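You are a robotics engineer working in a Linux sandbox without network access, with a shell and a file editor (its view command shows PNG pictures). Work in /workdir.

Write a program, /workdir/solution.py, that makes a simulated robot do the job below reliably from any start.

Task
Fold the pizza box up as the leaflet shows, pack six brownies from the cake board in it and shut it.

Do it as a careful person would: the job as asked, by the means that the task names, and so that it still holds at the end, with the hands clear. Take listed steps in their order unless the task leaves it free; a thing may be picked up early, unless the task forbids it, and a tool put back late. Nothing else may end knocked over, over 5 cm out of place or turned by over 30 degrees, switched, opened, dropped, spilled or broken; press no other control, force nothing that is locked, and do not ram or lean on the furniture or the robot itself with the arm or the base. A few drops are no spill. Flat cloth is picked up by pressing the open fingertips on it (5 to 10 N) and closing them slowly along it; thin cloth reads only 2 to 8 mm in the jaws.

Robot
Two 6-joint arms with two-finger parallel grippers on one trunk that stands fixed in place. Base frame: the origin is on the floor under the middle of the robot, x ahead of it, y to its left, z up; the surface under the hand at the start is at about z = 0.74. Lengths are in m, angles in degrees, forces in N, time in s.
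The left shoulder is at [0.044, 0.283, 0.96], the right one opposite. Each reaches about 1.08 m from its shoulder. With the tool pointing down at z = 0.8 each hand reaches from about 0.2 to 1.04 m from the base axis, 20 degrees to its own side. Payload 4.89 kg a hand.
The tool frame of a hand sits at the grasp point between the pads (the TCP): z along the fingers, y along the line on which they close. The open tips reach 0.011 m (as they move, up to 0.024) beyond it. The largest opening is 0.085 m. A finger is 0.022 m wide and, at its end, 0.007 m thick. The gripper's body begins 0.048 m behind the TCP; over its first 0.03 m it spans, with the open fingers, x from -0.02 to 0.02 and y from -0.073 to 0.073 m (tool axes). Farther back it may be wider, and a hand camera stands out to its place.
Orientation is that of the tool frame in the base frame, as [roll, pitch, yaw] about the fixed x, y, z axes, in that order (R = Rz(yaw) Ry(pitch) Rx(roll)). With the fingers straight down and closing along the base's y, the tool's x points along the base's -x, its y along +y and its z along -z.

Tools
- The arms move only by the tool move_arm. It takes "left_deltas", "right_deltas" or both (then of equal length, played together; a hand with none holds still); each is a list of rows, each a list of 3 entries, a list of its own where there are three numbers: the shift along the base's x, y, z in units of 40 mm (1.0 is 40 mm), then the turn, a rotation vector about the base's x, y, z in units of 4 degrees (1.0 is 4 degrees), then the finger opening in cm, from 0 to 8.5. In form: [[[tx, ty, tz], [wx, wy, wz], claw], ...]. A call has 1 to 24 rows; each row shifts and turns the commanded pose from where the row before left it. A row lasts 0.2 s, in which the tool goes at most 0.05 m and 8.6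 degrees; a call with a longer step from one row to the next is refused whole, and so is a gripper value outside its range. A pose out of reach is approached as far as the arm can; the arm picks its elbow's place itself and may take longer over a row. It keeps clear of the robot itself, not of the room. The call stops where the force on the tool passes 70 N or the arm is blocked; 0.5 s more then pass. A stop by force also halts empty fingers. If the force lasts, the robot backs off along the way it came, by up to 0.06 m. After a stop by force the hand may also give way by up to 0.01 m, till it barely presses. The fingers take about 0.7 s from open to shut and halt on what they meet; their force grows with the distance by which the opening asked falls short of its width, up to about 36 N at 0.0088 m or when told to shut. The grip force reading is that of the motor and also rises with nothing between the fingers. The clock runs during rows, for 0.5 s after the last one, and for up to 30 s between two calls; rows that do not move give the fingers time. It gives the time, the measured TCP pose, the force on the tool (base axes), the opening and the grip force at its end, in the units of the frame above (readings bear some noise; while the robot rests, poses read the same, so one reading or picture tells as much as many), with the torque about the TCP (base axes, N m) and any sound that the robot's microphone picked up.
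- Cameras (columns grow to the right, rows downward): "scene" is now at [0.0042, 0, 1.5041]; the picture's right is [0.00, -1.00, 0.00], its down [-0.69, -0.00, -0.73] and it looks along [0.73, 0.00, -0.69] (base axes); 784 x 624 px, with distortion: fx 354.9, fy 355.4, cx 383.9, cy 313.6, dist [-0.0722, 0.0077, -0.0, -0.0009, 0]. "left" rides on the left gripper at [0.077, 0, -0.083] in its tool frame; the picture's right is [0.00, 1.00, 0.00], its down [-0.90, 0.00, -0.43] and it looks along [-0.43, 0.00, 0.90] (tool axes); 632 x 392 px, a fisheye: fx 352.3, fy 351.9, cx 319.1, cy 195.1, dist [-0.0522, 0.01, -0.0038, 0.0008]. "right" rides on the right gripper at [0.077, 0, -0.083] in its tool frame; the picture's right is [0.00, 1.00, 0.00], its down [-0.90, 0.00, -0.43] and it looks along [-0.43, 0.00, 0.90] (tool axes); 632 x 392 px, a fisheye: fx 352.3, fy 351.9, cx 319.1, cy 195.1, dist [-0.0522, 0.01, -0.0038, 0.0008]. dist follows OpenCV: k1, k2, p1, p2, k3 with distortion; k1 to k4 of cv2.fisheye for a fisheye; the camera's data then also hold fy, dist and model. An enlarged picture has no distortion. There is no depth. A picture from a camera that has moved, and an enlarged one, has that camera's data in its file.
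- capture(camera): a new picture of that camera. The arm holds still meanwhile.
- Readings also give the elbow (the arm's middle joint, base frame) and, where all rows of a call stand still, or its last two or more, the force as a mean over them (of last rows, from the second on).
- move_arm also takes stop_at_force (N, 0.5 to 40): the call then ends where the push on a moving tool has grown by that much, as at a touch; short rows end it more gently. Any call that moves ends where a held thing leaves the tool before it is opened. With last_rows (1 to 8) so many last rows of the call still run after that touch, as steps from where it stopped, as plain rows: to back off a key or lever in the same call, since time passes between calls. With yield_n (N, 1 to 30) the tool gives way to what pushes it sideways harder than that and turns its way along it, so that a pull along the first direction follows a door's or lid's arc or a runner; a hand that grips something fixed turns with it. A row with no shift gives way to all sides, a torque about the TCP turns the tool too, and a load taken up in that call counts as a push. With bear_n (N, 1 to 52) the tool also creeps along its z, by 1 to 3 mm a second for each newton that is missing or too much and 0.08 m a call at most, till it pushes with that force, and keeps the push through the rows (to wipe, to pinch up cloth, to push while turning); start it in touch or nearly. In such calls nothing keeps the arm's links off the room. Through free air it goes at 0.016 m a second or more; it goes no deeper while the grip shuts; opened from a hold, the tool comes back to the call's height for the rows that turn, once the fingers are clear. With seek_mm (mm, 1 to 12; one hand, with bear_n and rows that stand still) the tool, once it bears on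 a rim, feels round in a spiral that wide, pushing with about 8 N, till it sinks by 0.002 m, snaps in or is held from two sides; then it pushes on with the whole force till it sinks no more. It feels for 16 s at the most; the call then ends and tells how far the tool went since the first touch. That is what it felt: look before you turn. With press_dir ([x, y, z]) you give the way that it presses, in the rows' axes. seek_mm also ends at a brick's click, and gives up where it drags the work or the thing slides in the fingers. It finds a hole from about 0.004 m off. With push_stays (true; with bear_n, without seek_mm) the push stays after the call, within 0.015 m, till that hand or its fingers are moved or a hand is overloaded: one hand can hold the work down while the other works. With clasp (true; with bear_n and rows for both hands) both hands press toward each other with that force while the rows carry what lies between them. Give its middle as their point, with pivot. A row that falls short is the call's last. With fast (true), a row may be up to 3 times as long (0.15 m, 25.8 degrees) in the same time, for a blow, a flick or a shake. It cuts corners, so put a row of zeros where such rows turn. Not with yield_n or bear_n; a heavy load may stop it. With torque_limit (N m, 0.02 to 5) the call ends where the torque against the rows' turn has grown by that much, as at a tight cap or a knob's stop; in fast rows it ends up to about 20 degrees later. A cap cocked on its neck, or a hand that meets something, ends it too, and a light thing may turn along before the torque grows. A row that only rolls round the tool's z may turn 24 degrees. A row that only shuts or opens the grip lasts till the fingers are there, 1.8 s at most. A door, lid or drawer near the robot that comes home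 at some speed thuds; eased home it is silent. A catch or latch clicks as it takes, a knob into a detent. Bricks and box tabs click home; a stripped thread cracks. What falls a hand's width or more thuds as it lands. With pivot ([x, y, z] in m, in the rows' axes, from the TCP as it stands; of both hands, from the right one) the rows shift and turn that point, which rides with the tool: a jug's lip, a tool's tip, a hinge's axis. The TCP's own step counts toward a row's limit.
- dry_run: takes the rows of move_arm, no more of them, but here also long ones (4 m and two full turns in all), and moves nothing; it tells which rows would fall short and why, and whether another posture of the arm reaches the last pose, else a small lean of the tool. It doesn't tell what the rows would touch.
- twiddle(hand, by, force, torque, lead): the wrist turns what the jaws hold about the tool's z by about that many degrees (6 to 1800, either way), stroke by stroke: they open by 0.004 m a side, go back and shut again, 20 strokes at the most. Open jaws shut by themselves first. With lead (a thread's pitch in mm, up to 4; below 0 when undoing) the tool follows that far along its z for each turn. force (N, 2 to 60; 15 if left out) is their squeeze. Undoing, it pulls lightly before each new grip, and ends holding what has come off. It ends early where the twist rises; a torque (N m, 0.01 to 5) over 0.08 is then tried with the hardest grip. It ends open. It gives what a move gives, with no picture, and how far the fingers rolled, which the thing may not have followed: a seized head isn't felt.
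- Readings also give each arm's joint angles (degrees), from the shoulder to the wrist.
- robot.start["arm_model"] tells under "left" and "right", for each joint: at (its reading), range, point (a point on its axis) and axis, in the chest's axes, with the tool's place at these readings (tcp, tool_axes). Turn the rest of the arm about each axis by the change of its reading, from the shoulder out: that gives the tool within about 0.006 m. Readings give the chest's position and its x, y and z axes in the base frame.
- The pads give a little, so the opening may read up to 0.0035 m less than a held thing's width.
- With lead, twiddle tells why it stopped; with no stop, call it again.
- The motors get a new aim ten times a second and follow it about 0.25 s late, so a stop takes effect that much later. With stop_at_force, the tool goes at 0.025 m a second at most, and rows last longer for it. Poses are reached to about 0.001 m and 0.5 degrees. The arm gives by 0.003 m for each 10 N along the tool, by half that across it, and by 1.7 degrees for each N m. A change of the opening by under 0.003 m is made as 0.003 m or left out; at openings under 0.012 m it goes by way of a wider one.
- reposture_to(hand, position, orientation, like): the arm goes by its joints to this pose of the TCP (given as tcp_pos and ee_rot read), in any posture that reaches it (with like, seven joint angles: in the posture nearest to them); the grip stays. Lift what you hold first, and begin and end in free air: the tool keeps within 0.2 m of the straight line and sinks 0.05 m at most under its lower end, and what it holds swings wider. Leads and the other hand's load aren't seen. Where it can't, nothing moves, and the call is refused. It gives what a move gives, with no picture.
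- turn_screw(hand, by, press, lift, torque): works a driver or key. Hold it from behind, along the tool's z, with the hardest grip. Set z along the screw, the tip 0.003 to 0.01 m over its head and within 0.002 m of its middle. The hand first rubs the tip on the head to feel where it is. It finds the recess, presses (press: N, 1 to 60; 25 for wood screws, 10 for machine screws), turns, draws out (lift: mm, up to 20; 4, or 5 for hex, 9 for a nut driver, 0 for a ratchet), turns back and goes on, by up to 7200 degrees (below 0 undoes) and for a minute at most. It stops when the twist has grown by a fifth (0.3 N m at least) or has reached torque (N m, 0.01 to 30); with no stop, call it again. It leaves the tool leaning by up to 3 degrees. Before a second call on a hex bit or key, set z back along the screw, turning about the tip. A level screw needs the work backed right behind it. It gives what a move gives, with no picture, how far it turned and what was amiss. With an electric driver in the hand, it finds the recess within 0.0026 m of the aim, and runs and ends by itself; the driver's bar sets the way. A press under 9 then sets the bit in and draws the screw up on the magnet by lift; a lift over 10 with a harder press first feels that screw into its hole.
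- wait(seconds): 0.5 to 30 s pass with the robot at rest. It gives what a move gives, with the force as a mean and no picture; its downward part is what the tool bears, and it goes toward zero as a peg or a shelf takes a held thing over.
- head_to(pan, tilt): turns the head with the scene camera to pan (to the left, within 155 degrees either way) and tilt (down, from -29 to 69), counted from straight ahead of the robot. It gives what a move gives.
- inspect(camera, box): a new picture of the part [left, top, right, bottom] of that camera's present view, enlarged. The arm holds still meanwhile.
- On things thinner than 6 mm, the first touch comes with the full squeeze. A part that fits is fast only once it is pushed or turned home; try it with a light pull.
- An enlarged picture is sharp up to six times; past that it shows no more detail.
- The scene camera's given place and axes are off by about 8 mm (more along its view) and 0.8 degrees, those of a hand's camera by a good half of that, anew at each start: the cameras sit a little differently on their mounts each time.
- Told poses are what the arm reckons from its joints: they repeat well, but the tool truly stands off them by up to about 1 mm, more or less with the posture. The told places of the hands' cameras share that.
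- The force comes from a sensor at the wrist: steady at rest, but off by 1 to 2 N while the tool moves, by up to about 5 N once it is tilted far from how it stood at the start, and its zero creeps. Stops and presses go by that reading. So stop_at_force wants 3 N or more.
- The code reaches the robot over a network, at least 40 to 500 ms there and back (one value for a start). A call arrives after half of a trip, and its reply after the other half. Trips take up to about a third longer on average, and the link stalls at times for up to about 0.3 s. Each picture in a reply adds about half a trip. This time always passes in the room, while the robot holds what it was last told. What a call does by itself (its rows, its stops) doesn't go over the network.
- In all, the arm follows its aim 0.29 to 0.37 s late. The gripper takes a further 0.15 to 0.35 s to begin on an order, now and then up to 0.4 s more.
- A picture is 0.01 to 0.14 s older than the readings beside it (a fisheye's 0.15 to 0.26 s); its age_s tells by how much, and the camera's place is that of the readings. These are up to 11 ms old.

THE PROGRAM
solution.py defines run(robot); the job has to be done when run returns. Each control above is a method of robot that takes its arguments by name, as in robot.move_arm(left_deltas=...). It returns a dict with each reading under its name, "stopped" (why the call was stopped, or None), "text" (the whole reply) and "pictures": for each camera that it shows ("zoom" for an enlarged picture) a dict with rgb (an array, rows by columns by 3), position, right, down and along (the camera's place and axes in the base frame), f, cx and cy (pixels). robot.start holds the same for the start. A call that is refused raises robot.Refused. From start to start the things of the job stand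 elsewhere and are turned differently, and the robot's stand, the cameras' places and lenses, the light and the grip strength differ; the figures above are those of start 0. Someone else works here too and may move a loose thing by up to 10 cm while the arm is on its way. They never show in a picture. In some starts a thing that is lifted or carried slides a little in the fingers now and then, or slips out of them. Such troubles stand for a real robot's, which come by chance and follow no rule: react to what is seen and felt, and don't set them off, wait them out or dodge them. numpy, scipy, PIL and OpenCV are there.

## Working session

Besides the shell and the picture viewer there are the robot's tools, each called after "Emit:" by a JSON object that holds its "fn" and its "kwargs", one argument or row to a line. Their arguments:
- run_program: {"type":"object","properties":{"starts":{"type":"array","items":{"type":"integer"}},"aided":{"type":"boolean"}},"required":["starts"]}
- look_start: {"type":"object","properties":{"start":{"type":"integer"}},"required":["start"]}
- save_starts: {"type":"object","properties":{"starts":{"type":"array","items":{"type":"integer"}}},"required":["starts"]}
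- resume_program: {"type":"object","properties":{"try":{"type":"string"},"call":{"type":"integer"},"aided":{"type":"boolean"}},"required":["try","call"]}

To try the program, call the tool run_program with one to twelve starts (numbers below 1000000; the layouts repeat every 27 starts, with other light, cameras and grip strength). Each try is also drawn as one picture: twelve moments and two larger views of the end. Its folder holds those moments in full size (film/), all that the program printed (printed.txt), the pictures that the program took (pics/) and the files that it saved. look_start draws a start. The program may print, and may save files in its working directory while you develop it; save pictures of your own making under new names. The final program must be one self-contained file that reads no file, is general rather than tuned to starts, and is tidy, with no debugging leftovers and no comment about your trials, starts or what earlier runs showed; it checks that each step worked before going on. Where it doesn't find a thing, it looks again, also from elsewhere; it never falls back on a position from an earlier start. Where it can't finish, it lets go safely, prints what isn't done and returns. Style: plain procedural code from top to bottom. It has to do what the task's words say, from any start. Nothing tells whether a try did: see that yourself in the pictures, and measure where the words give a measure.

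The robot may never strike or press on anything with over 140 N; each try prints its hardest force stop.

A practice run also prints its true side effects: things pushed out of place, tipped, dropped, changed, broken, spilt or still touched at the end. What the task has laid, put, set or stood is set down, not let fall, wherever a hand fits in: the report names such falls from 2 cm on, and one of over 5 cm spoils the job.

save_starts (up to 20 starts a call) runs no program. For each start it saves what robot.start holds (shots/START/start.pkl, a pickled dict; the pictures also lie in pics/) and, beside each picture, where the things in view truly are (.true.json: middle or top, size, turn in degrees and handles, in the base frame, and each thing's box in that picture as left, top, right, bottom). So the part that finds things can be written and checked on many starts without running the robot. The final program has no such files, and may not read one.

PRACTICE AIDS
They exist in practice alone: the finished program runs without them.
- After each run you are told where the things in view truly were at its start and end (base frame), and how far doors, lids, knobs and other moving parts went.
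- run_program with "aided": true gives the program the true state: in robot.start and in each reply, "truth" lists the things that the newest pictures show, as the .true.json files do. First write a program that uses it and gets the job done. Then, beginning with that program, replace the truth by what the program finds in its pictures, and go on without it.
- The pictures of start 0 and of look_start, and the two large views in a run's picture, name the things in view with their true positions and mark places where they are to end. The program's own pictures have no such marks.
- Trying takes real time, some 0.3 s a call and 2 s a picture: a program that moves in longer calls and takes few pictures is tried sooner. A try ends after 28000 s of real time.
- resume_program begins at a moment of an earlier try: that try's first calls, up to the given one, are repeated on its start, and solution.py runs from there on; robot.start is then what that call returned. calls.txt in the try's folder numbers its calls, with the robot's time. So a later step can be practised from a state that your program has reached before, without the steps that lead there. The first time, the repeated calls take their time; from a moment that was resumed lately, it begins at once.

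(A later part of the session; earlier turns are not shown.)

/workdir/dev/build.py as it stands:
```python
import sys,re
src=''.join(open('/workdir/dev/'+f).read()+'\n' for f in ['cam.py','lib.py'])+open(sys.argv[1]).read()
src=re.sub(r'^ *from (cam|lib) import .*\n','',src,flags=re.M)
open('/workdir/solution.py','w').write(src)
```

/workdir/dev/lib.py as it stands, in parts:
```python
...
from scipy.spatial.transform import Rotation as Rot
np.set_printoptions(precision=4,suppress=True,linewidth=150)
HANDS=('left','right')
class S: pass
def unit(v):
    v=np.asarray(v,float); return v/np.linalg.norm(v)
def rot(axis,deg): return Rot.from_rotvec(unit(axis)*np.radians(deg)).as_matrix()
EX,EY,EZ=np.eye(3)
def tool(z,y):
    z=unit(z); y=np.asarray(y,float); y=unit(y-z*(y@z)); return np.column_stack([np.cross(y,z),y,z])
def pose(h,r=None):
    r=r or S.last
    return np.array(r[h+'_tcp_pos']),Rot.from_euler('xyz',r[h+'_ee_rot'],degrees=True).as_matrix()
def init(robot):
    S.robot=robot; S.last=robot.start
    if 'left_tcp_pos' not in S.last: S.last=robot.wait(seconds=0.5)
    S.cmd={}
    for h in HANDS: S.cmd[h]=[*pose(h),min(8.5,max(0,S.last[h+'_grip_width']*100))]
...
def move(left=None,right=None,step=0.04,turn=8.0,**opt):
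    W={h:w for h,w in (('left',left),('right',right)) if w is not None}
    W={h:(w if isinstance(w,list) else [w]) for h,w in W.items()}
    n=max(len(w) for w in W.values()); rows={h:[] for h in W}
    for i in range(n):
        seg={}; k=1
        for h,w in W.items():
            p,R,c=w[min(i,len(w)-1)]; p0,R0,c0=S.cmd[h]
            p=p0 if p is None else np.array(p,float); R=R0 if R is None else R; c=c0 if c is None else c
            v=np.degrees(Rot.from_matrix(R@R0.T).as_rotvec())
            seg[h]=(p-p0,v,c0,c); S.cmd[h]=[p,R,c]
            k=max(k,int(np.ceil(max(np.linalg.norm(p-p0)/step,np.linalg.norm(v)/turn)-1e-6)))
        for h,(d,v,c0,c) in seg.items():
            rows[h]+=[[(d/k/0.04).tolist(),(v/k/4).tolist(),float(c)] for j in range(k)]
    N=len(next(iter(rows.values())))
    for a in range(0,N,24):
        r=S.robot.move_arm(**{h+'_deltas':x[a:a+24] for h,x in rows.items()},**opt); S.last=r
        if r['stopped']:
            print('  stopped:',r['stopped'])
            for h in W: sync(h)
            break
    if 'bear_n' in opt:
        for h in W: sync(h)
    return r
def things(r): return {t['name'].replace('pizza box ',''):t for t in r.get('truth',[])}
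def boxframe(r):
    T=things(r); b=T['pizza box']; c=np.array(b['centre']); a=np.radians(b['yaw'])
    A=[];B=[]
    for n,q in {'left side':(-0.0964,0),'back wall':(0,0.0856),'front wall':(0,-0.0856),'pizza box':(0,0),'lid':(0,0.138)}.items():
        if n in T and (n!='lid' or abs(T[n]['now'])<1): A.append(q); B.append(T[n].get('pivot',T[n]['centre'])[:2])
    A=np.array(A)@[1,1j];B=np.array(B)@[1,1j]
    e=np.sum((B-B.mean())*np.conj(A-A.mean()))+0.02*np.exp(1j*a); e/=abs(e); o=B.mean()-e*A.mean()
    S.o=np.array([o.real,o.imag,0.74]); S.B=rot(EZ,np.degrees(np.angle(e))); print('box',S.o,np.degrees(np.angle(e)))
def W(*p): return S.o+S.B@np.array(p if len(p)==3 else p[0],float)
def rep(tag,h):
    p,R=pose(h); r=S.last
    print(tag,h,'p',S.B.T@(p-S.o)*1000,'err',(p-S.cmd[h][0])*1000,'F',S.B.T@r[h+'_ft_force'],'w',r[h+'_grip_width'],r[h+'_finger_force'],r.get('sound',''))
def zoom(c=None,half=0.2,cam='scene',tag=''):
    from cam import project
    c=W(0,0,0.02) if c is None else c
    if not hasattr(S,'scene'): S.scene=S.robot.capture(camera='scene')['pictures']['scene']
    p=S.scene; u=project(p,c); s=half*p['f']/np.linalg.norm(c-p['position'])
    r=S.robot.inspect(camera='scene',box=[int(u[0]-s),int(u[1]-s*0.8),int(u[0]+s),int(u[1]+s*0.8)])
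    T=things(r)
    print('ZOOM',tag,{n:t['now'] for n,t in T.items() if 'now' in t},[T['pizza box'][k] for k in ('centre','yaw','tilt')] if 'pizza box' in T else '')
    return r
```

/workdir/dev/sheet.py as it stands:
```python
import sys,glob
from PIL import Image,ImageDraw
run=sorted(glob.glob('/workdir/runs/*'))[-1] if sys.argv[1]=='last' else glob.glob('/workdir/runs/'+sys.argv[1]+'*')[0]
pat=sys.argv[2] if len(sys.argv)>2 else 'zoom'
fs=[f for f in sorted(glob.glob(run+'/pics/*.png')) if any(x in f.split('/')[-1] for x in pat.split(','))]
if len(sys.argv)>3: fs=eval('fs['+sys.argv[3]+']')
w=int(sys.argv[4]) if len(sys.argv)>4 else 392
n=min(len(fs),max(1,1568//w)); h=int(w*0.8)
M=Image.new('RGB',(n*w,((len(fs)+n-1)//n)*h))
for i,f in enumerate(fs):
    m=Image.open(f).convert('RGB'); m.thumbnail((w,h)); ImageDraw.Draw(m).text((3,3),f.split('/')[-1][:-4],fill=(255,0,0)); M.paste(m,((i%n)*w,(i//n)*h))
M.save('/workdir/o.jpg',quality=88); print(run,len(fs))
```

Emit:
{"fn": "run_program", "kwargs": {
  "starts": [0],
  "aided": true
}}

```text
start 0: the program ran to its end; ended at 42 s after 22 calls; force stops 0; side effects: bake box is still touched; picture: runs/005_start0/film.png
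truly, at the start (base frame, m): pizza box middle [0.789, 0.133, 0.741], turned -18.0 degrees; brownie middle [0.786, -0.272, 0.76], turned -98.0 degrees; pizza box inside top [0.789, 0.134, 0.742], turned -18.0 degrees; brownie middle [0.795, -0.195, 0.76], turned -97.0 degrees; brownie middle [0.716, -0.185, 0.76], turned -93.0 degrees; brownie middle [0.874, -0.204, 0.76], turned -93.0 degrees; brownie middle [0.706, -0.263, 0.76], turned -99.0 degrees; brownie middle [0.865, -0.282, 0.76], turned -97.0 degrees; pizza box left side middle [0.672, 0.171, 0.741], turned to 0.0 degrees (shut 90.0, open 0.0); pizza box left back ear middle [0.707, 0.277, 0.741], turned to 0.0 degrees (shut 90.0, open 0.0); pizza box left front ear middle [0.638, 0.064, 0.741], turned to -0.0 degrees (shut 90.0, open 0.0); pizza box back wall middle [0.824, 0.239, 0.741], turned to -0.0 degrees (shut 90.0, open 0.0); pizza box left lid wing middle [0.751, 0.38, 0.741], turned to 0.0 degrees (shut 90.0, open 0.0); folded teal t-shirt middle [0.785, -0.449, 0.771], turned -89.0 degrees; pizza box front wall middle [0.754, 0.026, 0.741], turned to -0.0 degrees (shut 90.0, open 0.0); folded teal t-shirt middle [0.795, -0.445, 0.75], turned -91.0 degrees
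truly, at the end (base frame, m): pizza box middle [0.789, 0.131, 0.741], turned -18.0 degrees; brownie middle [0.786, -0.272, 0.76], turned -98.0 degrees; pizza box inside top [0.79, 0.132, 0.742], turned -18.0 degrees; brownie middle [0.795, -0.195, 0.76], turned -97.0 degrees; brownie middle [0.716, -0.185, 0.76], turned -93.0 degrees; brownie middle [0.874, -0.204, 0.76], turned -93.0 degrees; brownie middle [0.706, -0.263, 0.76], turned -99.0 degrees; brownie middle [0.865, -0.282, 0.76], turned -97.0 degrees; pizza box back wall middle [0.824, 0.237, 0.741], turned to 0.0 degrees (shut 90.0, open 0.0); pizza box left side middle [0.673, 0.168, 0.741], turned to 0.0 degrees (shut 90.0, open 0.0); pizza box right back ear middle [0.94, 0.199, 0.741], turned to 0.0 degrees (shut 90.0, open 0.0); pizza box left front ear middle [0.639, 0.062, 0.741], turned to -0.0 degrees (shut 90.0, open 0.0); pizza box right side middle [0.906, 0.093, 0.741], turned to 0.0 degrees (shut 90.0, open 0.0); pizza box left back ear middle [0.707, 0.274, 0.741], turned to 0.0 degrees (shut 90.0, open 0.0); pizza box lid middle [0.857, 0.339, 0.741], turned to -0.0 degrees (shut 90.0, open 0.0); pizza box right lid wing middle [0.966, 0.308, 0.741], turned to 0.0 degrees (shut 90.0, open 0.0)
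truly, parts that move: pizza box left side turns from 90 (shut) to 0 (open) degrees: 0 at the start, 0 to 0 on the way, 0 at the end; pizza box left back ear turns from 90 (shut) to 0 (open) degrees: 0 at the start, 0 to 0 on the way, 0 at the end; pizza box left front ear turns from 90 (shut) to 0 (open) degrees: -0 at the start, -0 to -0 on the way, -0 at the end; pizza box back wall turns from 90 (shut) to 0 (open) degrees: -0 at the start, -0 to -0 on the way, 0 at the end; pizza box left lid wing turns from 90 (shut) to 0 (open) degrees: 0 at the start, 0 to 0 on the way, 0 at the end; pizza box front wall turns from 90 (shut) to 0 (open) degrees: -0 at the start, -0 to -0 on the way, -0 at the end; pizza box right back ear turns from 90 (shut) to 0 (open) degrees: 0 at the start, 0 to 0 on the way, 0 at the end; pizza box right side turns from 90 (shut) to 0 (open) degrees: 0 at the start, 0 to 0 on the way, 0 at the end
ow's line, as far along as the tool got
touch right p [-165.9461  -40.6586   23.9   ] err [0. 0. 0.] F [-0.3135  0.6338 -0.2   ] w 0.0 28.4 
up right p [-165.851   -40.6274   24.1   ] err [ 0.1  0.  -0.2] F [-0.3121  0.95   -0.3   ] w 0.0 29.1 
ZOOM  {'back wall': 0.0, 'left side': 0.0, 'left front ear': 0.0, 'right back ear': 0.0, 'right side': 0.0, 'left back ear': 0.0, 'lid': -0.0, 'right lid wing': 0.0} [[0.789, 0.131, 0.741], -18.0, 0]
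  stopped: stopped in row 15 (right hand): the force on the tool changed by as much as was asked; the commanded pose now lies on the row's line, as far along as the tool got
edge right p [-158.7055  -40.9111   24.1   ] err [0. 0. 0.] F [-0.8496  0.984  -0.4   ] w 0.0 28.7 
edge left p [21.664  67.5083 24.6   ] err [ 0.3 -0.8  0. ] F [-2.8026  2.7632 14.6   ] w 0.0 28.8 
arc10 right p [-158.2942  -40.8812   33.4   ] err [-0.3592  0.1494  0.1661] F [-0.5646  1.0776 -1.1   ] w 0.0 29.3 
ZOOM  {'back wall': 0.0, 'left side': 0.0, 'left front ear': 0.0, 'right back ear': 0.0, 'right side': 0.0, 'left back ear': 0.0, 'lid': -0.0, 'front wall': 0.0} [[0.79, 0.131, 0.741], -18.0, 0]
arc20 right p [-156.0508  -41.302    42.6   ] err [-0.6137 -0.2098  0.5097] F [-0.0584  1.1387 -0.4   ] w 0.0 29.2 
arc30 right p [-152.0009  -40.8134   50.3   ] err [-0.2949  0.1997 -0.1   ] F [-0.8808  1.079  -1.1   ] w 0.0 28.9 
ZOOM  {'back wall': 0.0, 'left side': 0.0, 'left front ear': 0.0, 'right back ear': 0.0, 'right side': 0.0, 'left back ear': 0.0, 'lid': -0.0, 'front wall': -0.0} [[0.79, 0.131, 0.741], -18.0, 0]
arc40 right p [-147.0676  -40.7713   58.3   ] err [-0.5912  0.3413  0.3894] F [-0.342   1.3613 -0.6   ] w 0.0 28.8 
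arc50 right p [-140.4581  -40.7049   65.2   ] err [-0.4505  0.3651  0.8061] F [-0.6922  0.8252 -0.6   ] w 0.0 28.9 
arc60 right p [-132.7099  -40.5801   70.    ] err [-0.1859  0.4095  0.3471] F [-0.6297  0.6352 -0.1   ] w 0.0 28.8 
ZOOM  {'back wall': 0.0, 'left side': 0.0, 'left front ear': 0.0, 'right back ear': 0.0, 'right side': 0.0, 'left back ear': 0.0, 'lid': -0.0, 'front wall': -0.0} [[0.79, 0.131, 0.741], -18.0, 0]
ZOOM  {'back wall': 0.0, 'left side': 0.0, 'right back ear': 0.0, 'left front ear': 0.0, 'right side': 0.0, 'left back ear': 0.0, 'lid': -0.0, 'right lid wing': 0.0} [[0.79, 0.131, 0.741], -18.0, 0]
ZOOM  {'back wall': 0.0, 'left side': 0.0, 'right back ear': 0.0, 'left front ear': 0.0, 'right side': 0.0, 'left back ear': 0.0, 'lid': -0.0, 'right lid wing': 0.0} [[0.789, 0.131, 0.741], -18.0, 0]
```

```bash
cd /workdir; python3 dev/sheet.py last; cat $(ls -d runs/* | tail -1)/printed.txt | head -30
```

```text
/workdir/runs/005_start0 6
box [0.7891 0.1327 0.74  ] -18.18875609752143
a left p [20.5973 69.4736 34.9   ] err [ 0.4031 -0.6866 -0.1   ] F [-0.8211  0.2565  0.7   ] w 0.0 29.3 
a right p [-165.5647  -40.2175   35.4   ] err [-0.6044 -0.0304  0.4   ] F [-0.4384  1.0138  0.3   ] w 0.0 28.7 
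  stopped: stopped in row 8 (left hand): the force on the tool changed by as much as was asked; the commanded pose now lies on the row's line, as far along as the tool got
touch left p [20.5647 69.2523 25.8   ] err [0. 0. 0.] F [-1.0125 -0.1221  2.1   ] w 0.0 28.8 
clock: 7.3
left_tcp_pos: [0.8303, 0.1921, 0.7658]
left_ee_rot: [-155.0, 0.1, 161.7]
left_ft_force: [-1.0, 0.2, 2.1]
left_moment: [0.0, -0.11, 0.03]
left_grip_width: 0.0
left_finger_force: 28.8
left_jo
bear left p [21.1293 68.1747 24.6   ] err [0. 0. 0.] F [-4.286   3.4337 14.3   ] w 0.0 28.8 
['stopped', 'text', 'clock', 'chest position', 'chest axes', 'head pan, tilt', 'truth', 'pictures']
  stopped: stopped in row 9 (right hand): the force on the tool changed by as much as was asked; the commanded pose now lies on the row's line, as far along as the tool got
touch right p [-165.9461  -40.6586   23.9   ] err [0. 0. 0.] F [-0.3135  0.6338 -0.2   ] w 0.0 28.4 
up right p [-165.851   -40.6274   24.1   ] err [ 0.1  0.  -0.2] F [-0.3121  0.95   -0.3   ] w 0.0 29.1 
ZOOM  {'back wall': 0.0, 'left side': 0.0, 'left front ear': 0.0, 'right back ear': 0.0, 'right side': 0.0, 'left back ear': 0.0, 'lid': -0.0, 'right lid wing': 0.0} [[0.789, 0.131, 0.741], -18.0, 0]
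  stopped: stopped in row 15 (right hand): the force on the tool changed by as much as was asked; the commanded pose now lies on the row's line, as far along as the tool got
edge right p [-158.7055  -40.9111   24.1   ] err [0. 0. 0.] F [-0.8496  0.984  -0.4   ] w 0.0 28.7 
edge left p [21.664  67.5083 24.6   ] err [ 0.3 -0.8  0. ] F [-2.8026  2.7632 14.6   ] w 0.0 28.8 
arc10 right p [-158.2942  -40.8812   33.4   ] err [-0.3592  0.1494  0.1661] F [-0.5646  1.0776 -1.1   ] w 0.0 29.3 
ZOOM  {'back wall': 0.0, 'left side': 0.0, 'left front ear': 0.0, 'right back ear': 0.0, 'right side': 0.0, 'left back ear': 0.0, 'lid': -0.0, 'front wall': 0.0} [[0.79, 0.131, 0.741], -18.0, 0]
arc20 right p [-156.0508  -41.302    42.6   ] err [-0.6137 -0.2098  0.5097] F [-0.0584  1.1387 -0.4   ] w 0.0 29.2 
arc30 right p [-152.0009  -40.8134   50.3   ] err [-0.2949  0.1997 -0.1   ] F [-0.8808  1.079  -1.1   ] w 0.0 28.9 
ZOOM  {'back wall': 0.0, 'left side': 0.0, 'left front ear': 0.0, 'right back ear': 0.0, 'right side': 0.0, 'left back ear': 0.0, 'lid': -0.0, 'front wall': -0.0} [[0.79, 0.131, 0.741], -18.0, 0]
arc40 right p [-147.0676  -40.7713   58.3   ] err [-0.5912  0.3413  0.3894] F [-0.342   1.3613 -0.6   ] w 0.0 28.8 
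arc50 right p [-140.4581  -40.7049   65.2   ] err [-0.4505  0.3651  0.8061] F [-0.6922  0.8252 -0.6   ] w 0.0 28.9 
arc60 right p [-132.7099  -40.5801   70.    ] err [-0.1859  0.4095  0.3471] F [-0.6297  0.6352 -0.1   ] w 0.0 28.8 
```

View /workdir/o.jpg

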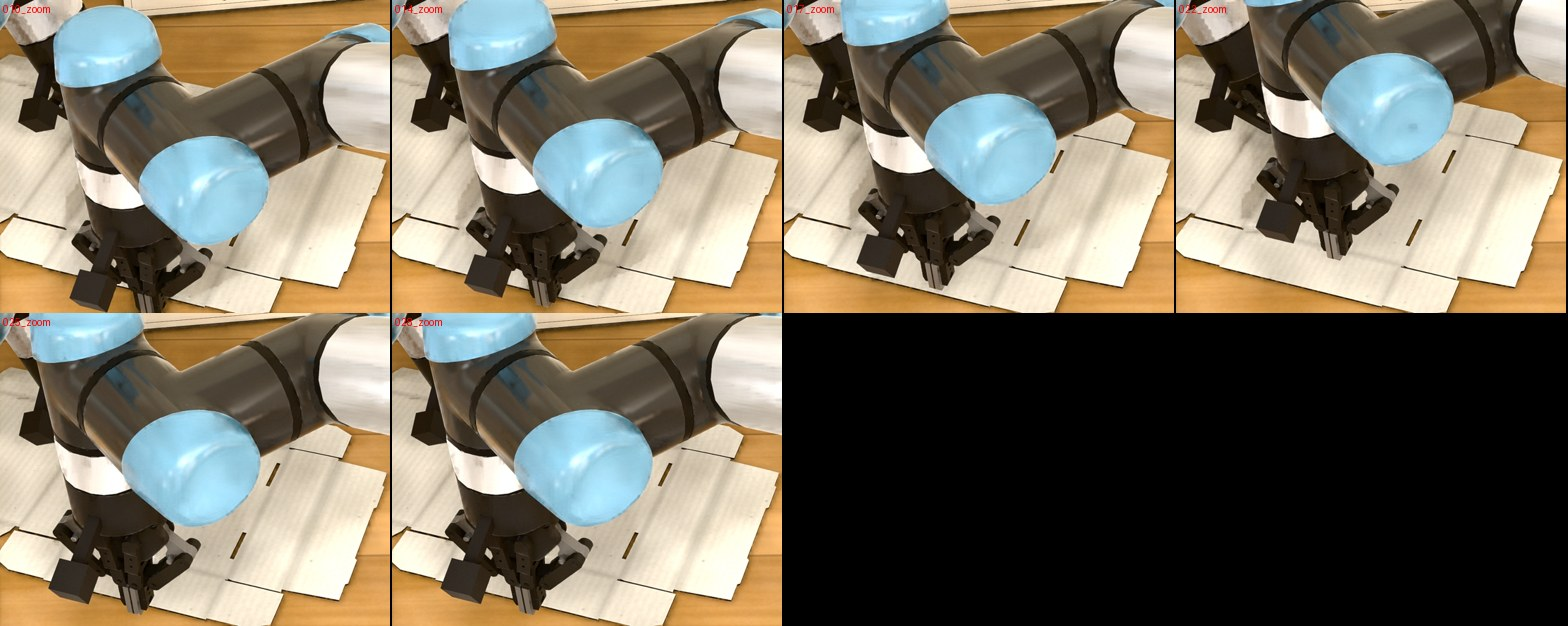

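```bash
cd /workdir; cat runs/005_start0/calls.txt | head -14 | tr '\n' ';'; python3 - <<'E'
s=open('dev/lib.py').read()
s=s.replace("class S: pass","""class S: pass
def log(*a):
    with open('log.txt','a') as f: print(*a,file=f)
""").replace("print('  stopped:',r['stopped'])","log('  stopped:',r['stopped'][:70])").replace("print('box'","log('box'").replace("    print(tag,h","    log(tag,h").replace("print('ZOOM'","log('ZOOM'")
s=s.replace("precision=4","precision=1").replace("S.o,np.degrees(np.angle(e)))\n","S.o*1000,np.degrees(np.angle(e)))\n")
s=s.replace("if 'now' in t},","if abs(t.get('now',0))>0.5},")
open('dev/lib.py','w').write(s)
E
cat > dev/e1.py <<'E'
def run(robot):
    init(robot); boxframe(robot.start); B=S.B
    RL=B@rot(EX,-25)@tool(-EZ,EY)
    RR=B@tool(-EZ,EY)
    move(left=(W(0.02,0.06,0.12),RL,0),right=(W(-0.165,-0.2,0.2),RR,0))
    move(left=(W(0.02,0.07,0.035),RL,0),right=(W(-0.165,-0.04,0.035),RR,0))
    r=move(left=(W(0.02,0.07,0.01),RL,0),step=0.002,stop_at_force=4)
    r=move(left=[(None,None,0)]*5,bear_n=20,push_stays=True)
    r=move(right=(W(-0.165,-0.04,0.01),RR,0),step=0.002,stop_at_force=4); rep('touch','right')
    move(right=(S.cmd['right'][0]+[0,0,0.0003],None,0))
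    p=S.cmd['right'][0]
    r=move(right=(p+B@[0.012,0,0],None,0),step=0.0006,stop_at_force=4); rep('edge','right')
    for i in range(3):
        move(right=(S.cmd['right'][0]+B@[0.0004,0,0],None,0)); rep('in','right')
    p=S.cmd['right'][0]; r0=0.0526
    for a0 in range(0,60,10):
        move(right=[(p+B@[r0*(1-np.cos(np.radians(a))),0,r0*np.sin(np.radians(a))],None,0) for a in np.linspace(a0,a0+10,5)[1:]]); rep('arc%d'%(a0+10),'right')
        if a0 in (0,20,50): zoom(W(-0.05,0,0))
    move(right=(S.cmd['right'][0]+B@[-0.05,-0.15,0],None,0)); zoom()
    robot.wait(seconds=10); zoom()
E
python3 dev/build.py dev/e1.py
cat > s <<'E'
#!/bin/bash
cd /workdir; python3 dev/sheet.py last "$@"; cat $(ls -d runs/* | tail -1)/log.txt
E
chmod +x s
```

```text
1 3.0 s move_arm;2 5.1 s move_arm;3 7.3 s move_arm;4 9.2 s move_arm;5 11.8 s move_arm;6 12.9 s move_arm;7 13.2 s capture;8 13.6 s inspect;9 17.5 s move_arm;10 19.2 s move_arm;11 19.4 s inspect;12 21.2 s move_arm;13 22.9 s move_arm;14 23.2 s inspect;
```

Emit:
{"fn": "run_program", "kwargs": {
  "starts": [0],
  "aided": true
}}

```text
start 0: the program ran to its end; ended at 46 s after 24 calls; force stops 0; side effects: bake box is still touched; picture: runs/006_start0/film.png
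truly, at the start (base frame, m): pizza box middle [0.789, 0.133, 0.741], turned -18.0 degrees; brownie middle [0.786, -0.272, 0.76], turned -98.0 degrees; pizza box inside top [0.789, 0.134, 0.742], turned -18.0 degrees; brownie middle [0.795, -0.195, 0.76], turned -97.0 degrees; brownie middle [0.716, -0.185, 0.76], turned -93.0 degrees; brownie middle [0.874, -0.204, 0.76], turned -93.0 degrees; brownie middle [0.706, -0.263, 0.76], turned -99.0 degrees; brownie middle [0.865, -0.282, 0.76], turned -97.0 degrees; pizza box left side middle [0.672, 0.171, 0.741], turned to 0.0 degrees (shut 90.0, open 0.0); pizza box left back ear middle [0.707, 0.277, 0.741], turned to 0.0 degrees (shut 90.0, open 0.0); pizza box left front ear middle [0.638, 0.064, 0.741], turned to -0.0 degrees (shut 90.0, open 0.0); pizza box back wall middle [0.824, 0.239, 0.741], turned to -0.0 degrees (shut 90.0, open 0.0); pizza box left lid wing middle [0.751, 0.38, 0.741], turned to 0.0 degrees (shut 90.0, open 0.0); folded teal t-shirt middle [0.785, -0.449, 0.771], turned -89.0 degrees; pizza box front wall middle [0.754, 0.026, 0.741], turned to -0.0 degrees (shut 90.0, open 0.0); folded teal t-shirt middle [0.795, -0.445, 0.75], turned -91.0 degrees
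truly, at the end (base frame, m): pizza box middle [0.79, 0.13, 0.741], turned -18.0 degrees; brownie middle [0.786, -0.272, 0.76], turned -98.0 degrees; pizza box inside top [0.79, 0.131, 0.742], turned -18.0 degrees; brownie middle [0.795, -0.195, 0.76], turned -97.0 degrees; brownie middle [0.716, -0.185, 0.76], turned -93.0 degrees; brownie middle [0.874, -0.204, 0.76], turned -93.0 degrees; brownie middle [0.706, -0.263, 0.76], turned -99.0 degrees; brownie middle [0.865, -0.282, 0.76], turned -97.0 degrees; pizza box back wall middle [0.824, 0.236, 0.741], turned to 0.0 degrees (shut 90.0, open 0.0); pizza box right back ear middle [0.94, 0.198, 0.741], turned to 0.0 degrees (shut 90.0, open 0.0); pizza box left front ear middle [0.639, 0.061, 0.742], turned to -0.0 degrees (shut 90.0, open 0.0); pizza box right side middle [0.906, 0.092, 0.741], turned to 0.0 degrees (shut 90.0, open 0.0); pizza box left back ear middle [0.708, 0.274, 0.742], turned to 0.0 degrees (shut 90.0, open 0.0); pizza box lid middle [0.858, 0.338, 0.741], turned to -0.0 degrees (shut 90.0, open 0.0); pizza box left side middle [0.673, 0.168, 0.742], turned to 1.2 degrees (shut 90.0, open 0.0); pizza box right lid wing middle [0.966, 0.307, 0.741], turned to 0.0 degrees (shut 90.0, open 0.0)
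truly, parts that move: pizza box left side turns from 90 (shut) to 0 (open) degrees: 0 at the start, 0 to 1.2 on the way, 1.2 at the end; pizza box left back ear turns from 90 (shut) to 0 (open) degrees: 0 at the start, 0 to 0 on the way, 0 at the end; pizza box left front ear turns from 90 (shut) to 0 (open) degrees: -0 at the start, -0 to -0 on the way, -0 at the end; pizza box back wall turns from 90 (shut) to 0 (open) degrees: -0 at the start, -0 to -0 on the way, 0 at the end; pizza box left lid wing turns from 90 (shut) to 0 (open) degrees: 0 at the start, 0 to 0 on the way, 0 at the end; pizza box front wall turns from 90 (shut) to 0 (open) degrees: -0 at the start, -0 to -0 on the way, -0 at the end; pizza box right back ear turns from 90 (shut) to 0 (open) degrees: 0 at the start, 0 to 0 on the way, 0 at the end; pizza box right side turns from 90 (shut) to 0 (open) degrees: 0 at the start, 0 to 0 on the way, 0 at the end
```

```bash
cd /workdir; ./s
```

```text
/workdir/runs/006_start0 5
box [789.1 132.7 740. ] -18.18875609752143
  stopped: stopped in row 8 (left hand): the force on the tool changed by as much
  stopped: stopped in row 9 (right hand): the force on the tool changed by as muc
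touch right p [-166.1  -41.2   23.7] err [0. 0. 0.] F [-0.1  0.7 -0.2] w 0.0 29.3 
  stopped: stopped in row 14 (right hand): the force on the tool changed by as mu
edge right p [-159.3  -41.3   24.4] err [0. 0. 0.] F [-0.2  1.4 -0.1] w 0.0 29.2 
in right p [-159.1  -40.9   24. ] err [-0.1  0.4 -0.4] F [-1.4 -0.   0.2] w 0.0 25.5 
in right p [-159.   -41.    24.1] err [-0.4  0.4 -0.3] F [-2.2 -0.4  0.1] w 0.0 26.1 
in right p [-158.9  -41.1   24.2] err [-0.6  0.5 -0.2] F [-1.9 -0.6 -0.1] w 0.0 25.0 
arc10 right p [-156.8  -40.8   33.2] err [ 0.6  0.3 -0.3] F [-0.1  0.6 -0.4] w 0.0 28.9 
ZOOM  {'left side': 1.2} [[0.79, 0.13, 0.741], -18.0, 0]
arc20 right p [-154.6  -41.    42.1] err [ 0.4  0.2 -0.3] F [-0.1  1.5  0. ] w 0.0 29.9 
arc30 right p [-151.   -40.9   50.1] err [ 0.2  0.4 -0.6] F [-0.3  1.5 -1. ] w 0.0 29.4 
ZOOM  {'left side': 1.2} [[0.79, 0.13, 0.741], -18.0, 0]
arc40 right p [-145.6  -40.8   58.6] err [0.4 0.4 0.4] F [ 0.1  1.5 -0.8] w 0.0 28.8 
arc50 right p [-139.1  -40.7   64.2] err [ 0.4  0.5 -0.5] F [-0.9  1.2  0.1] w 0.0 28.9 
arc60 right p [-131.7  -41.2   69.6] err [ 0.2  0.1 -0.4] F [-0.   1.  -0.4] w 0.0 29.4 
ZOOM  {'left side': 1.2} [[0.79, 0.13, 0.741], -18.0, 0]
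ZOOM  {'left side': 1.2} [[0.79, 0.13, 0.741], -18.0, 0]
ZOOM  {'left side': 1.2} [[0.79, 0.13, 0.741], -18.0, 0]
```

```bash
cd /workdir; python3 - <<'E'
s=open('dev/lib.py').read()
s=s.replace("r[h+'_finger_force'],r.get('sound',''))","r[h+'_finger_force'],r.get('sound',''),angles(r))")
s=s.replace("def rep(","""def angles(r):
    T=things(r); o={''.join(w[0] for w in n.split()):t['now'] for n,t in T.items() if abs(t.get('now',0))>0.25}
    if 'pizza box' in T and hasattr(S,'o'): b=T['pizza box']; o['box']=(np.round(S.B.T@(b['centre']-S.o)*1000).tolist(),b['yaw'],b['tilt'])
    return o
def rep(""")
open('dev/lib.py','w').write(s)
E
cat > dev/e1.py <<'E'
def run(robot):
    init(robot); boxframe(robot.start); B=S.B
    RL=B@rot(EX,-25)@tool(-EZ,EY)
    RR=B@tool(-EZ,EY)
    move(left=(W(0.02,0.06,0.12),RL,0),right=(W(-0.165,-0.2,0.2),RR,0))
    move(left=(W(0.02,0.05,0.035),RL,0),right=(W(-0.165,-0.0,0.035),RR,0))
    r=move(left=(W(0.02,0.05,0.01),RL,0),step=0.002,stop_at_force=4)
    r=move(left=[(None,None,0)]*8,bear_n=30,push_stays=True,press_dir=[0,0,-1]); rep('hold','left')
    r=move(right=(W(-0.165,0,0.01),RR,0),step=0.002,stop_at_force=4); rep('touch','right')
    move(right=(S.cmd['right'][0]+[0,0,0.0001],None,0))
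    p=S.cmd['right'][0]
    r=move(right=(p+B@[0.012,0,0],None,0),step=0.0006,stop_at_force=4); rep('edge','right')
    for i in range(4):
        move(right=(S.cmd['right'][0]+B@[0.0008,0,0],None,0)); rep('in','right')
    p=S.cmd['right'][0]; r0=0.0526
    A=[0,1,2,3,4,6,8,10,15,20,30,40,50,60]
    for a0,a1 in zip(A,A[1:]):
        move(right=[(p+B@[r0*(1-np.cos(np.radians(a))),0,r0*np.sin(np.radians(a))],None,0) for a in np.linspace(a0,a1,4)[1:]]); rep('arc%d'%(a1),'right')
    zoom(W(-0.05,0,0))
    move(right=(S.cmd['right'][0]+B@[-0.05,-0.15,0],None,0)); zoom()
    robot.wait(seconds=10); zoom()
E
python3 dev/build.py dev/e1.py
```

```text
(no output)
```

Emit:
{"fn": "run_program", "kwargs": {
  "starts": [0],
  "aided": true
}}

```text
start 0: the program ran to its end; ended at 55 s after 30 calls; force stops 0; side effects: bake box is still touched; picture: runs/007_start0/film.png
truly, at the start (base frame, m): pizza box middle [0.789, 0.133, 0.741], turned -18.0 degrees; brownie middle [0.786, -0.272, 0.76], turned -98.0 degrees; pizza box inside top [0.789, 0.134, 0.742], turned -18.0 degrees; brownie middle [0.795, -0.195, 0.76], turned -97.0 degrees; brownie middle [0.716, -0.185, 0.76], turned -93.0 degrees; brownie middle [0.874, -0.204, 0.76], turned -93.0 degrees; brownie middle [0.706, -0.263, 0.76], turned -99.0 degrees; brownie middle [0.865, -0.282, 0.76], turned -97.0 degrees; pizza box left side middle [0.672, 0.171, 0.741], turned to 0.0 degrees (shut 90.0, open 0.0); pizza box left back ear middle [0.707, 0.277, 0.741], turned to 0.0 degrees (shut 90.0, open 0.0); pizza box left front ear middle [0.638, 0.064, 0.741], turned to -0.0 degrees (shut 90.0, open 0.0); pizza box back wall middle [0.824, 0.239, 0.741], turned to -0.0 degrees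 (shut 90.0, open 0.0); pizza box left lid wing middle [0.751, 0.38, 0.741], turned to 0.0 degrees (shut 90.0, open 0.0); folded teal t-shirt middle [0.785, -0.449, 0.771], turned -89.0 degrees; pizza box front wall middle [0.754, 0.026, 0.741], turned to -0.0 degrees (shut 90.0, open 0.0); folded teal t-shirt middle [0.795, -0.445, 0.75], turned -91.0 degrees
truly, at the end (base frame, m): pizza box middle [0.791, 0.133, 0.741], turned -18.0 degrees; brownie middle [0.786, -0.272, 0.76], turned -98.0 degrees; pizza box inside top [0.791, 0.134, 0.742], turned -18.0 degrees; brownie middle [0.795, -0.195, 0.76], turned -97.0 degrees; brownie middle [0.716, -0.185, 0.76], turned -93.0 degrees; brownie middle [0.874, -0.204, 0.76], turned -93.0 degrees; brownie middle [0.706, -0.263, 0.76], turned -99.0 degrees; brownie middle [0.865, -0.282, 0.76], turned -97.0 degrees; pizza box back wall middle [0.826, 0.239, 0.741], turned to 0.0 degrees (shut 90.0, open 0.0); pizza box left front ear middle [0.639, 0.066, 0.741], turned to -0.0 degrees (shut 90.0, open 0.0); pizza box right side middle [0.907, 0.094, 0.741], turned to 0.0 degrees (shut 90.0, open 0.0); pizza box right back ear middle [0.942, 0.2, 0.741], turned to 0.0 degrees (shut 90.0, open 0.0); pizza box left side middle [0.674, 0.172, 0.741], turned to 0.0 degrees (shut 90.0, open 0.0); pizza box left back ear middle [0.71, 0.277, 0.741], turned to 0.0 degrees (shut 90.0, open 0.0); pizza box front wall middle [0.755, 0.027, 0.741], turned to -0.0 degrees (shut 90.0, open 0.0); pizza box lid middle [0.86, 0.341, 0.741], turned to -0.0 degrees (shut 90.0, open 0.0)
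truly, parts that move: pizza box left side turns from 90 (shut) to 0 (open) degrees: 0 at the start, 0 to 0 on the way, 0 at the end; pizza box left back ear turns from 90 (shut) to 0 (open) degrees: 0 at the start, 0 to 0 on the way, 0 at the end; pizza box left front ear turns from 90 (shut) to 0 (open) degrees: -0 at the start, -0 to -0 on the way, -0 at the end; pizza box back wall turns from 90 (shut) to 0 (open) degrees: -0 at the start, -0 to -0 on the way, 0 at the end; pizza box left lid wing turns from 90 (shut) to 0 (open) degrees: 0 at the start, 0 to 0 on the way, 0 at the end; pizza box front wall turns from 90 (shut) to 0 (open) degrees: -0 at the start, -0 to -0 on the way, -0 at the end; pizza box right back ear turns from 90 (shut) to 0 (open) degrees: 0 at the start, 0 to 0 on the way, 0 at the end; pizza box right side turns from 90 (shut) to 0 (open) degrees: 0 at the start, 0 to 0 on the way, 0 at the end
```

```bash
cd /workdir; ./s
```

```text
/workdir/runs/007_start0 3
box [789.1 132.7 740. ] -18.18875609752143
  stopped: stopped in row 8 (left hand): the force on the tool changed by as much
hold left p [21.2 49.  24.4] err [0. 0. 0.] F [-9.  -2.3 29.9] w 0.0 28.6  {'box': ([-0.0, 0.0, 1.0], -18.0, 0)}
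  stopped: stopped in row 9 (right hand): the force on the tool changed by as muc
touch right p [-165.3   -1.2   24. ] err [0. 0. 0.] F [-0.8  1.4  2. ] w 0.0 28.6  {'box': ([-0.0, 0.0, 1.0], -18.0, 0)}
  stopped: stopped in row 6 (right hand): the force on the tool changed by as muc
edge right p [-163.8   -0.9   24. ] err [0. 0. 0.] F [0.4 1.6 1.9] w 0.0 29.1  {'box': ([1.0, 1.0, 1.0], -18.0, 0)}
in right p [-162.9   -0.5   23.9] err [ 0.2  0.3 -0.1] F [-2.3  0.1  3.3] w 0.0 29.1  {'box': ([1.0, 1.0, 1.0], -18.0, 0)}
in right p [-162.9   -0.5   23.9] err [-0.5  0.6 -0.1] F [-2.4  0.3  3.2] w 0.0 29.0  {'box': ([1.0, 1.0, 1.0], -18.0, 0)}
in right p [-161.8    0.1   23.8] err [ 0.   1.  -0.2] F [-2.1  0.   3.3] w 0.0 28.8  {'box': ([1.0, 1.0, 1.0], -18.0, 0)}
in right p [-160.7   -0.4   23.8] err [ 0.2  0.5 -0.2] F [-2.3  0.9  2.8] w 0.0 29.5  {'box': ([1.0, 1.0, 1.0], -18.0, 0)}
arc1 right p [-160.3   -0.3   23.9] err [ 0.6  0.5 -1. ] F [-1.   0.7  0.9] w 0.0 28.7  {'box': ([1.0, 1.0, 1.0], -18.0, 0)}
arc2 right p [-159.9   -0.1   24.5] err [ 0.9  0.5 -1.3] F [-0.6  0.5 -0.8] w 0.0 28.5  {'box': ([1.0, 1.0, 1.0], -18.0, 0)}
arc3 right p [-159.9   -0.5   25.9] err [ 0.8  0.2 -0.9] F [-0.6  1.2 -0.8] w 0.0 29.3  {'box': ([1.0, 1.0, 1.0], -18.0, 0)}
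arc4 right p [-160.5   -1.    26.2] err [ 0.  -0.1 -1.5] F [-0.4  0.9 -0.6] w 0.0 28.6  {'box': ([1.0, 1.0, 1.0], -18.0, 0)}
arc6 right p [-159.4   -0.5   28.6] err [ 1.   0.1 -0.9] F [-0.5  0.8 -1. ] w 0.0 29.2  {'box': ([1.0, 1.0, 1.0], -18.0, 0)}
arc8 right p [-159.1   -0.8   30.2] err [ 1.  -0.2 -1.1] F [-0.7  1.  -0.9] w 0.0 28.3  {'box': ([1.0, 1.0, 1.0], -18.0, 0)}
arc10 right p [-159.3   -0.1   31.5] err [ 0.8  0.5 -1.6] F [-0.3  1.  -0.6] w 0.0 28.4  {'box': ([1.0, 1.0, 1.0], -18.0, 0)}
arc15 right p [-158.5   -0.2   36.4] err [ 0.6  0.6 -1.2] F [-0.2  1.3 -0.9] w 0.0 29.0  {'box': ([1.0, 1.0, 1.0], -18.0, 0)}
arc20 right p [-157.2   -0.2   40.6] err [ 0.4  0.6 -1.4] F [ 0.2  1.3 -0.5] w 0.0 29.5  {'box': ([1.0, 1.0, 1.0], -18.0, 0)}
arc30 right p [-153.5   -0.    49.2] err [ 0.4  0.8 -1.1] F [-0.3  1.  -0.7] w 0.0 28.6  {'box': ([1.0, 1.0, 1.0], -18.0, 0)}
arc40 right p [-147.9   -0.5   56.4] err [ 0.6  0.2 -1.4] F [ 0.2  0.8 -0.9] w 0.0 28.4  {'box': ([1.0, 1.0, 1.0], -18.0, 0)}
arc50 right p [-141.    -0.3   63.1] err [ 1.   0.4 -1.2] F [-1.   0.5 -0.7] w 0.0 28.6  {'box': ([1.0, 1.0, 1.0], -18.0, 0)}
arc60 right p [-133.1   -0.2   68.7] err [ 1.4  0.3 -0.9] F [-0.3  0.5 -1. ] w 0.0 28.7  {'box': ([1.0, 1.0, 1.0], -18.0, 0)}
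ZOOM  {} [[0.79, 0.133, 0.741], -18.0, 0]
ZOOM  {} [[0.79, 0.133, 0.741], -18.0, 0]
ZOOM  {} [[0.791, 0.133, 0.741], -18.0, 0]
```

```bash
cd /workdir; cat >> dev/lib.py <<'E'
def servo(h,p,R=None,c=None,tol=0.0003,n=4,mask=(1,1,1)):
    move(**{h:(p,R,c)})
    for i in range(n):
        e=(np.asarray(p)-pose(h)[0])*mask
        if np.abs(e).max()<tol: break
        move(**{h:(S.cmd[h][0]+e,None,None)})
    S.cmd[h][0]=np.array(p,float)
E
cat > dev/e1.py <<'E'
def run(robot):
    init(robot); boxframe(robot.start); B=S.B
    RL=B@rot(EX,-25)@tool(-EZ,EY)
    RR=B@tool(-EZ,EY)
    move(left=(W(0.02,0.06,0.12),RL,0),right=(W(-0.165,-0.2,0.2),RR,0))
    move(left=(W(0.02,0.05,0.035),RL,0),right=(W(-0.165,-0.0,0.035),RR,0))
    r=move(left=(W(0.02,0.05,0.01),RL,0),step=0.002,stop_at_force=4)
    r=move(left=[(None,None,0)]*8,bear_n=30,push_stays=True,press_dir=[0,0,-1]); rep('hold','left')
    r0=0.0526
    for Y,d in ((0,0.003),(-0.03,0.005)):
        servo('right',W(-0.165,Y,0.035));servo('right',W(-0.163,Y,0.0238)); rep('down','right')
        for x in np.arange(-0.1595,-0.1594+d,0.001):
            move(right=(W(x,Y,0.0238),None,0),step=0.001); rep('in','right')
        p=S.cmd['right'][0]
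        A=[0,1,2,3,4,6,10,20,30,40,50,60]
        for a0,a1 in zip(A,A[1:]):
            move(right=[(p+B@[r0*(1-np.cos(np.radians(a))),0,r0*np.sin(np.radians(a))],None,0) for a in np.linspace(a0,a1,4)[1:]]); rep('arc%d'%(a1),'right')
            if a1>=6 and angles(S.last).get('ls',0)<a1/3: break
        move(right=(S.cmd['right'][0]+B@[-0.05,0,0],None,0)); rep('off','right')
        if angles(S.last).get('ls',0)>5: break
    robot.wait(seconds=10); zoom()
E
python3 dev/build.py dev/e1.py
```

```text
(no output)
```

Emit:
{"fn": "run_program", "kwargs": {
  "starts": [0],
  "aided": true
}}

```text
start 0: the program ran to its end; ended at 79 s after 50 calls; force stops 0; side effects: bake box is still touched; picture: runs/008_start0/film.png
truly, at the start (base frame, m): pizza box middle [0.789, 0.133, 0.741], turned -18.0 degrees; brownie middle [0.786, -0.272, 0.76], turned -98.0 degrees; pizza box inside top [0.789, 0.134, 0.742], turned -18.0 degrees; brownie middle [0.795, -0.195, 0.76], turned -97.0 degrees; brownie middle [0.716, -0.185, 0.76], turned -93.0 degrees; brownie middle [0.874, -0.204, 0.76], turned -93.0 degrees; brownie middle [0.706, -0.263, 0.76], turned -99.0 degrees; brownie middle [0.865, -0.282, 0.76], turned -97.0 degrees; pizza box left side middle [0.672, 0.171, 0.741], turned to 0.0 degrees (shut 90.0, open 0.0); pizza box left back ear middle [0.707, 0.277, 0.741], turned to 0.0 degrees (shut 90.0, open 0.0); pizza box left front ear middle [0.638, 0.064, 0.741], turned to -0.0 degrees (shut 90.0, open 0.0); pizza box back wall middle [0.824, 0.239, 0.741], turned to -0.0 degrees (shut 90.0, open 0.0); pizza box left lid wing middle [0.751, 0.38, 0.741], turned to 0.0 degrees (shut 90.0, open 0.0); folded teal t-shirt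 middle [0.785, -0.449, 0.771], turned -89.0 degrees; pizza box front wall middle [0.754, 0.026, 0.741], turned to -0.0 degrees (shut 90.0, open 0.0); folded teal t-shirt middle [0.795, -0.445, 0.75], turned -91.0 degrees
truly, at the end (base frame, m): pizza box middle [0.793, 0.133, 0.741], turned -18.0 degrees; brownie middle [0.786, -0.272, 0.76], turned -98.0 degrees; pizza box inside top [0.793, 0.134, 0.742], turned -18.0 degrees; brownie middle [0.795, -0.195, 0.76], turned -97.0 degrees; brownie middle [0.716, -0.185, 0.76], turned -93.0 degrees; brownie middle [0.874, -0.204, 0.76], turned -93.0 degrees; brownie middle [0.706, -0.263, 0.76], turned -99.0 degrees; brownie middle [0.865, -0.282, 0.76], turned -97.0 degrees; pizza box back wall middle [0.827, 0.239, 0.741], turned to 0.0 degrees (shut 90.0, open 0.0); pizza box left side middle [0.679, 0.17, 0.754], turned to 28.1 degrees (shut 90.0, open 0.0); pizza box right side middle [0.909, 0.095, 0.741], turned to 0.0 degrees (shut 90.0, open 0.0); pizza box left front ear middle [0.644, 0.064, 0.754], turned to -0.0 degrees (shut 90.0, open 0.0); pizza box right back ear middle [0.944, 0.201, 0.741], turned to 0.0 degrees (shut 90.0, open 0.0); pizza box left back ear middle [0.714, 0.276, 0.754], turned to 0.0 degrees (shut 90.0, open 0.0); pizza box front wall middle [0.758, 0.026, 0.741], turned to -0.0 degrees (shut 90.0, open 0.0); pizza box lid middle [0.861, 0.341, 0.741], turned to -0.0 degrees (shut 90.0, open 0.0)
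truly, parts that move: pizza box left side turns from 90 (shut) to 0 (open) degrees: 0 at the start, 0 to 61.7 on the way, 28.1 at the end; pizza box left back ear turns from 90 (shut) to 0 (open) degrees: 0 at the start, 0 to 0 on the way, 0 at the end; pizza box left front ear turns from 90 (shut) to 0 (open) degrees: -0 at the start, -0 to -0 on the way, -0 at the end; pizza box back wall turns from 90 (shut) to 0 (open) degrees: -0 at the start, -0 to -0 on the way, 0 at the end; pizza box left lid wing turns from 90 (shut) to 0 (open) degrees: 0 at the start, 0 to 0 on the way, 0 at the end; pizza box front wall turns from 90 (shut) to 0 (open) degrees: -0 at the start, -0 to -0 on the way, -0 at the end; pizza box right back ear turns from 90 (shut) to 0 (open) degrees: 0 at the start, 0 to 0 on the way, 0 at the end; pizza box right side turns from 90 (shut) to 0 (open) degrees: 0 at the start, 0 to 0 on the way, 0 at the end
```

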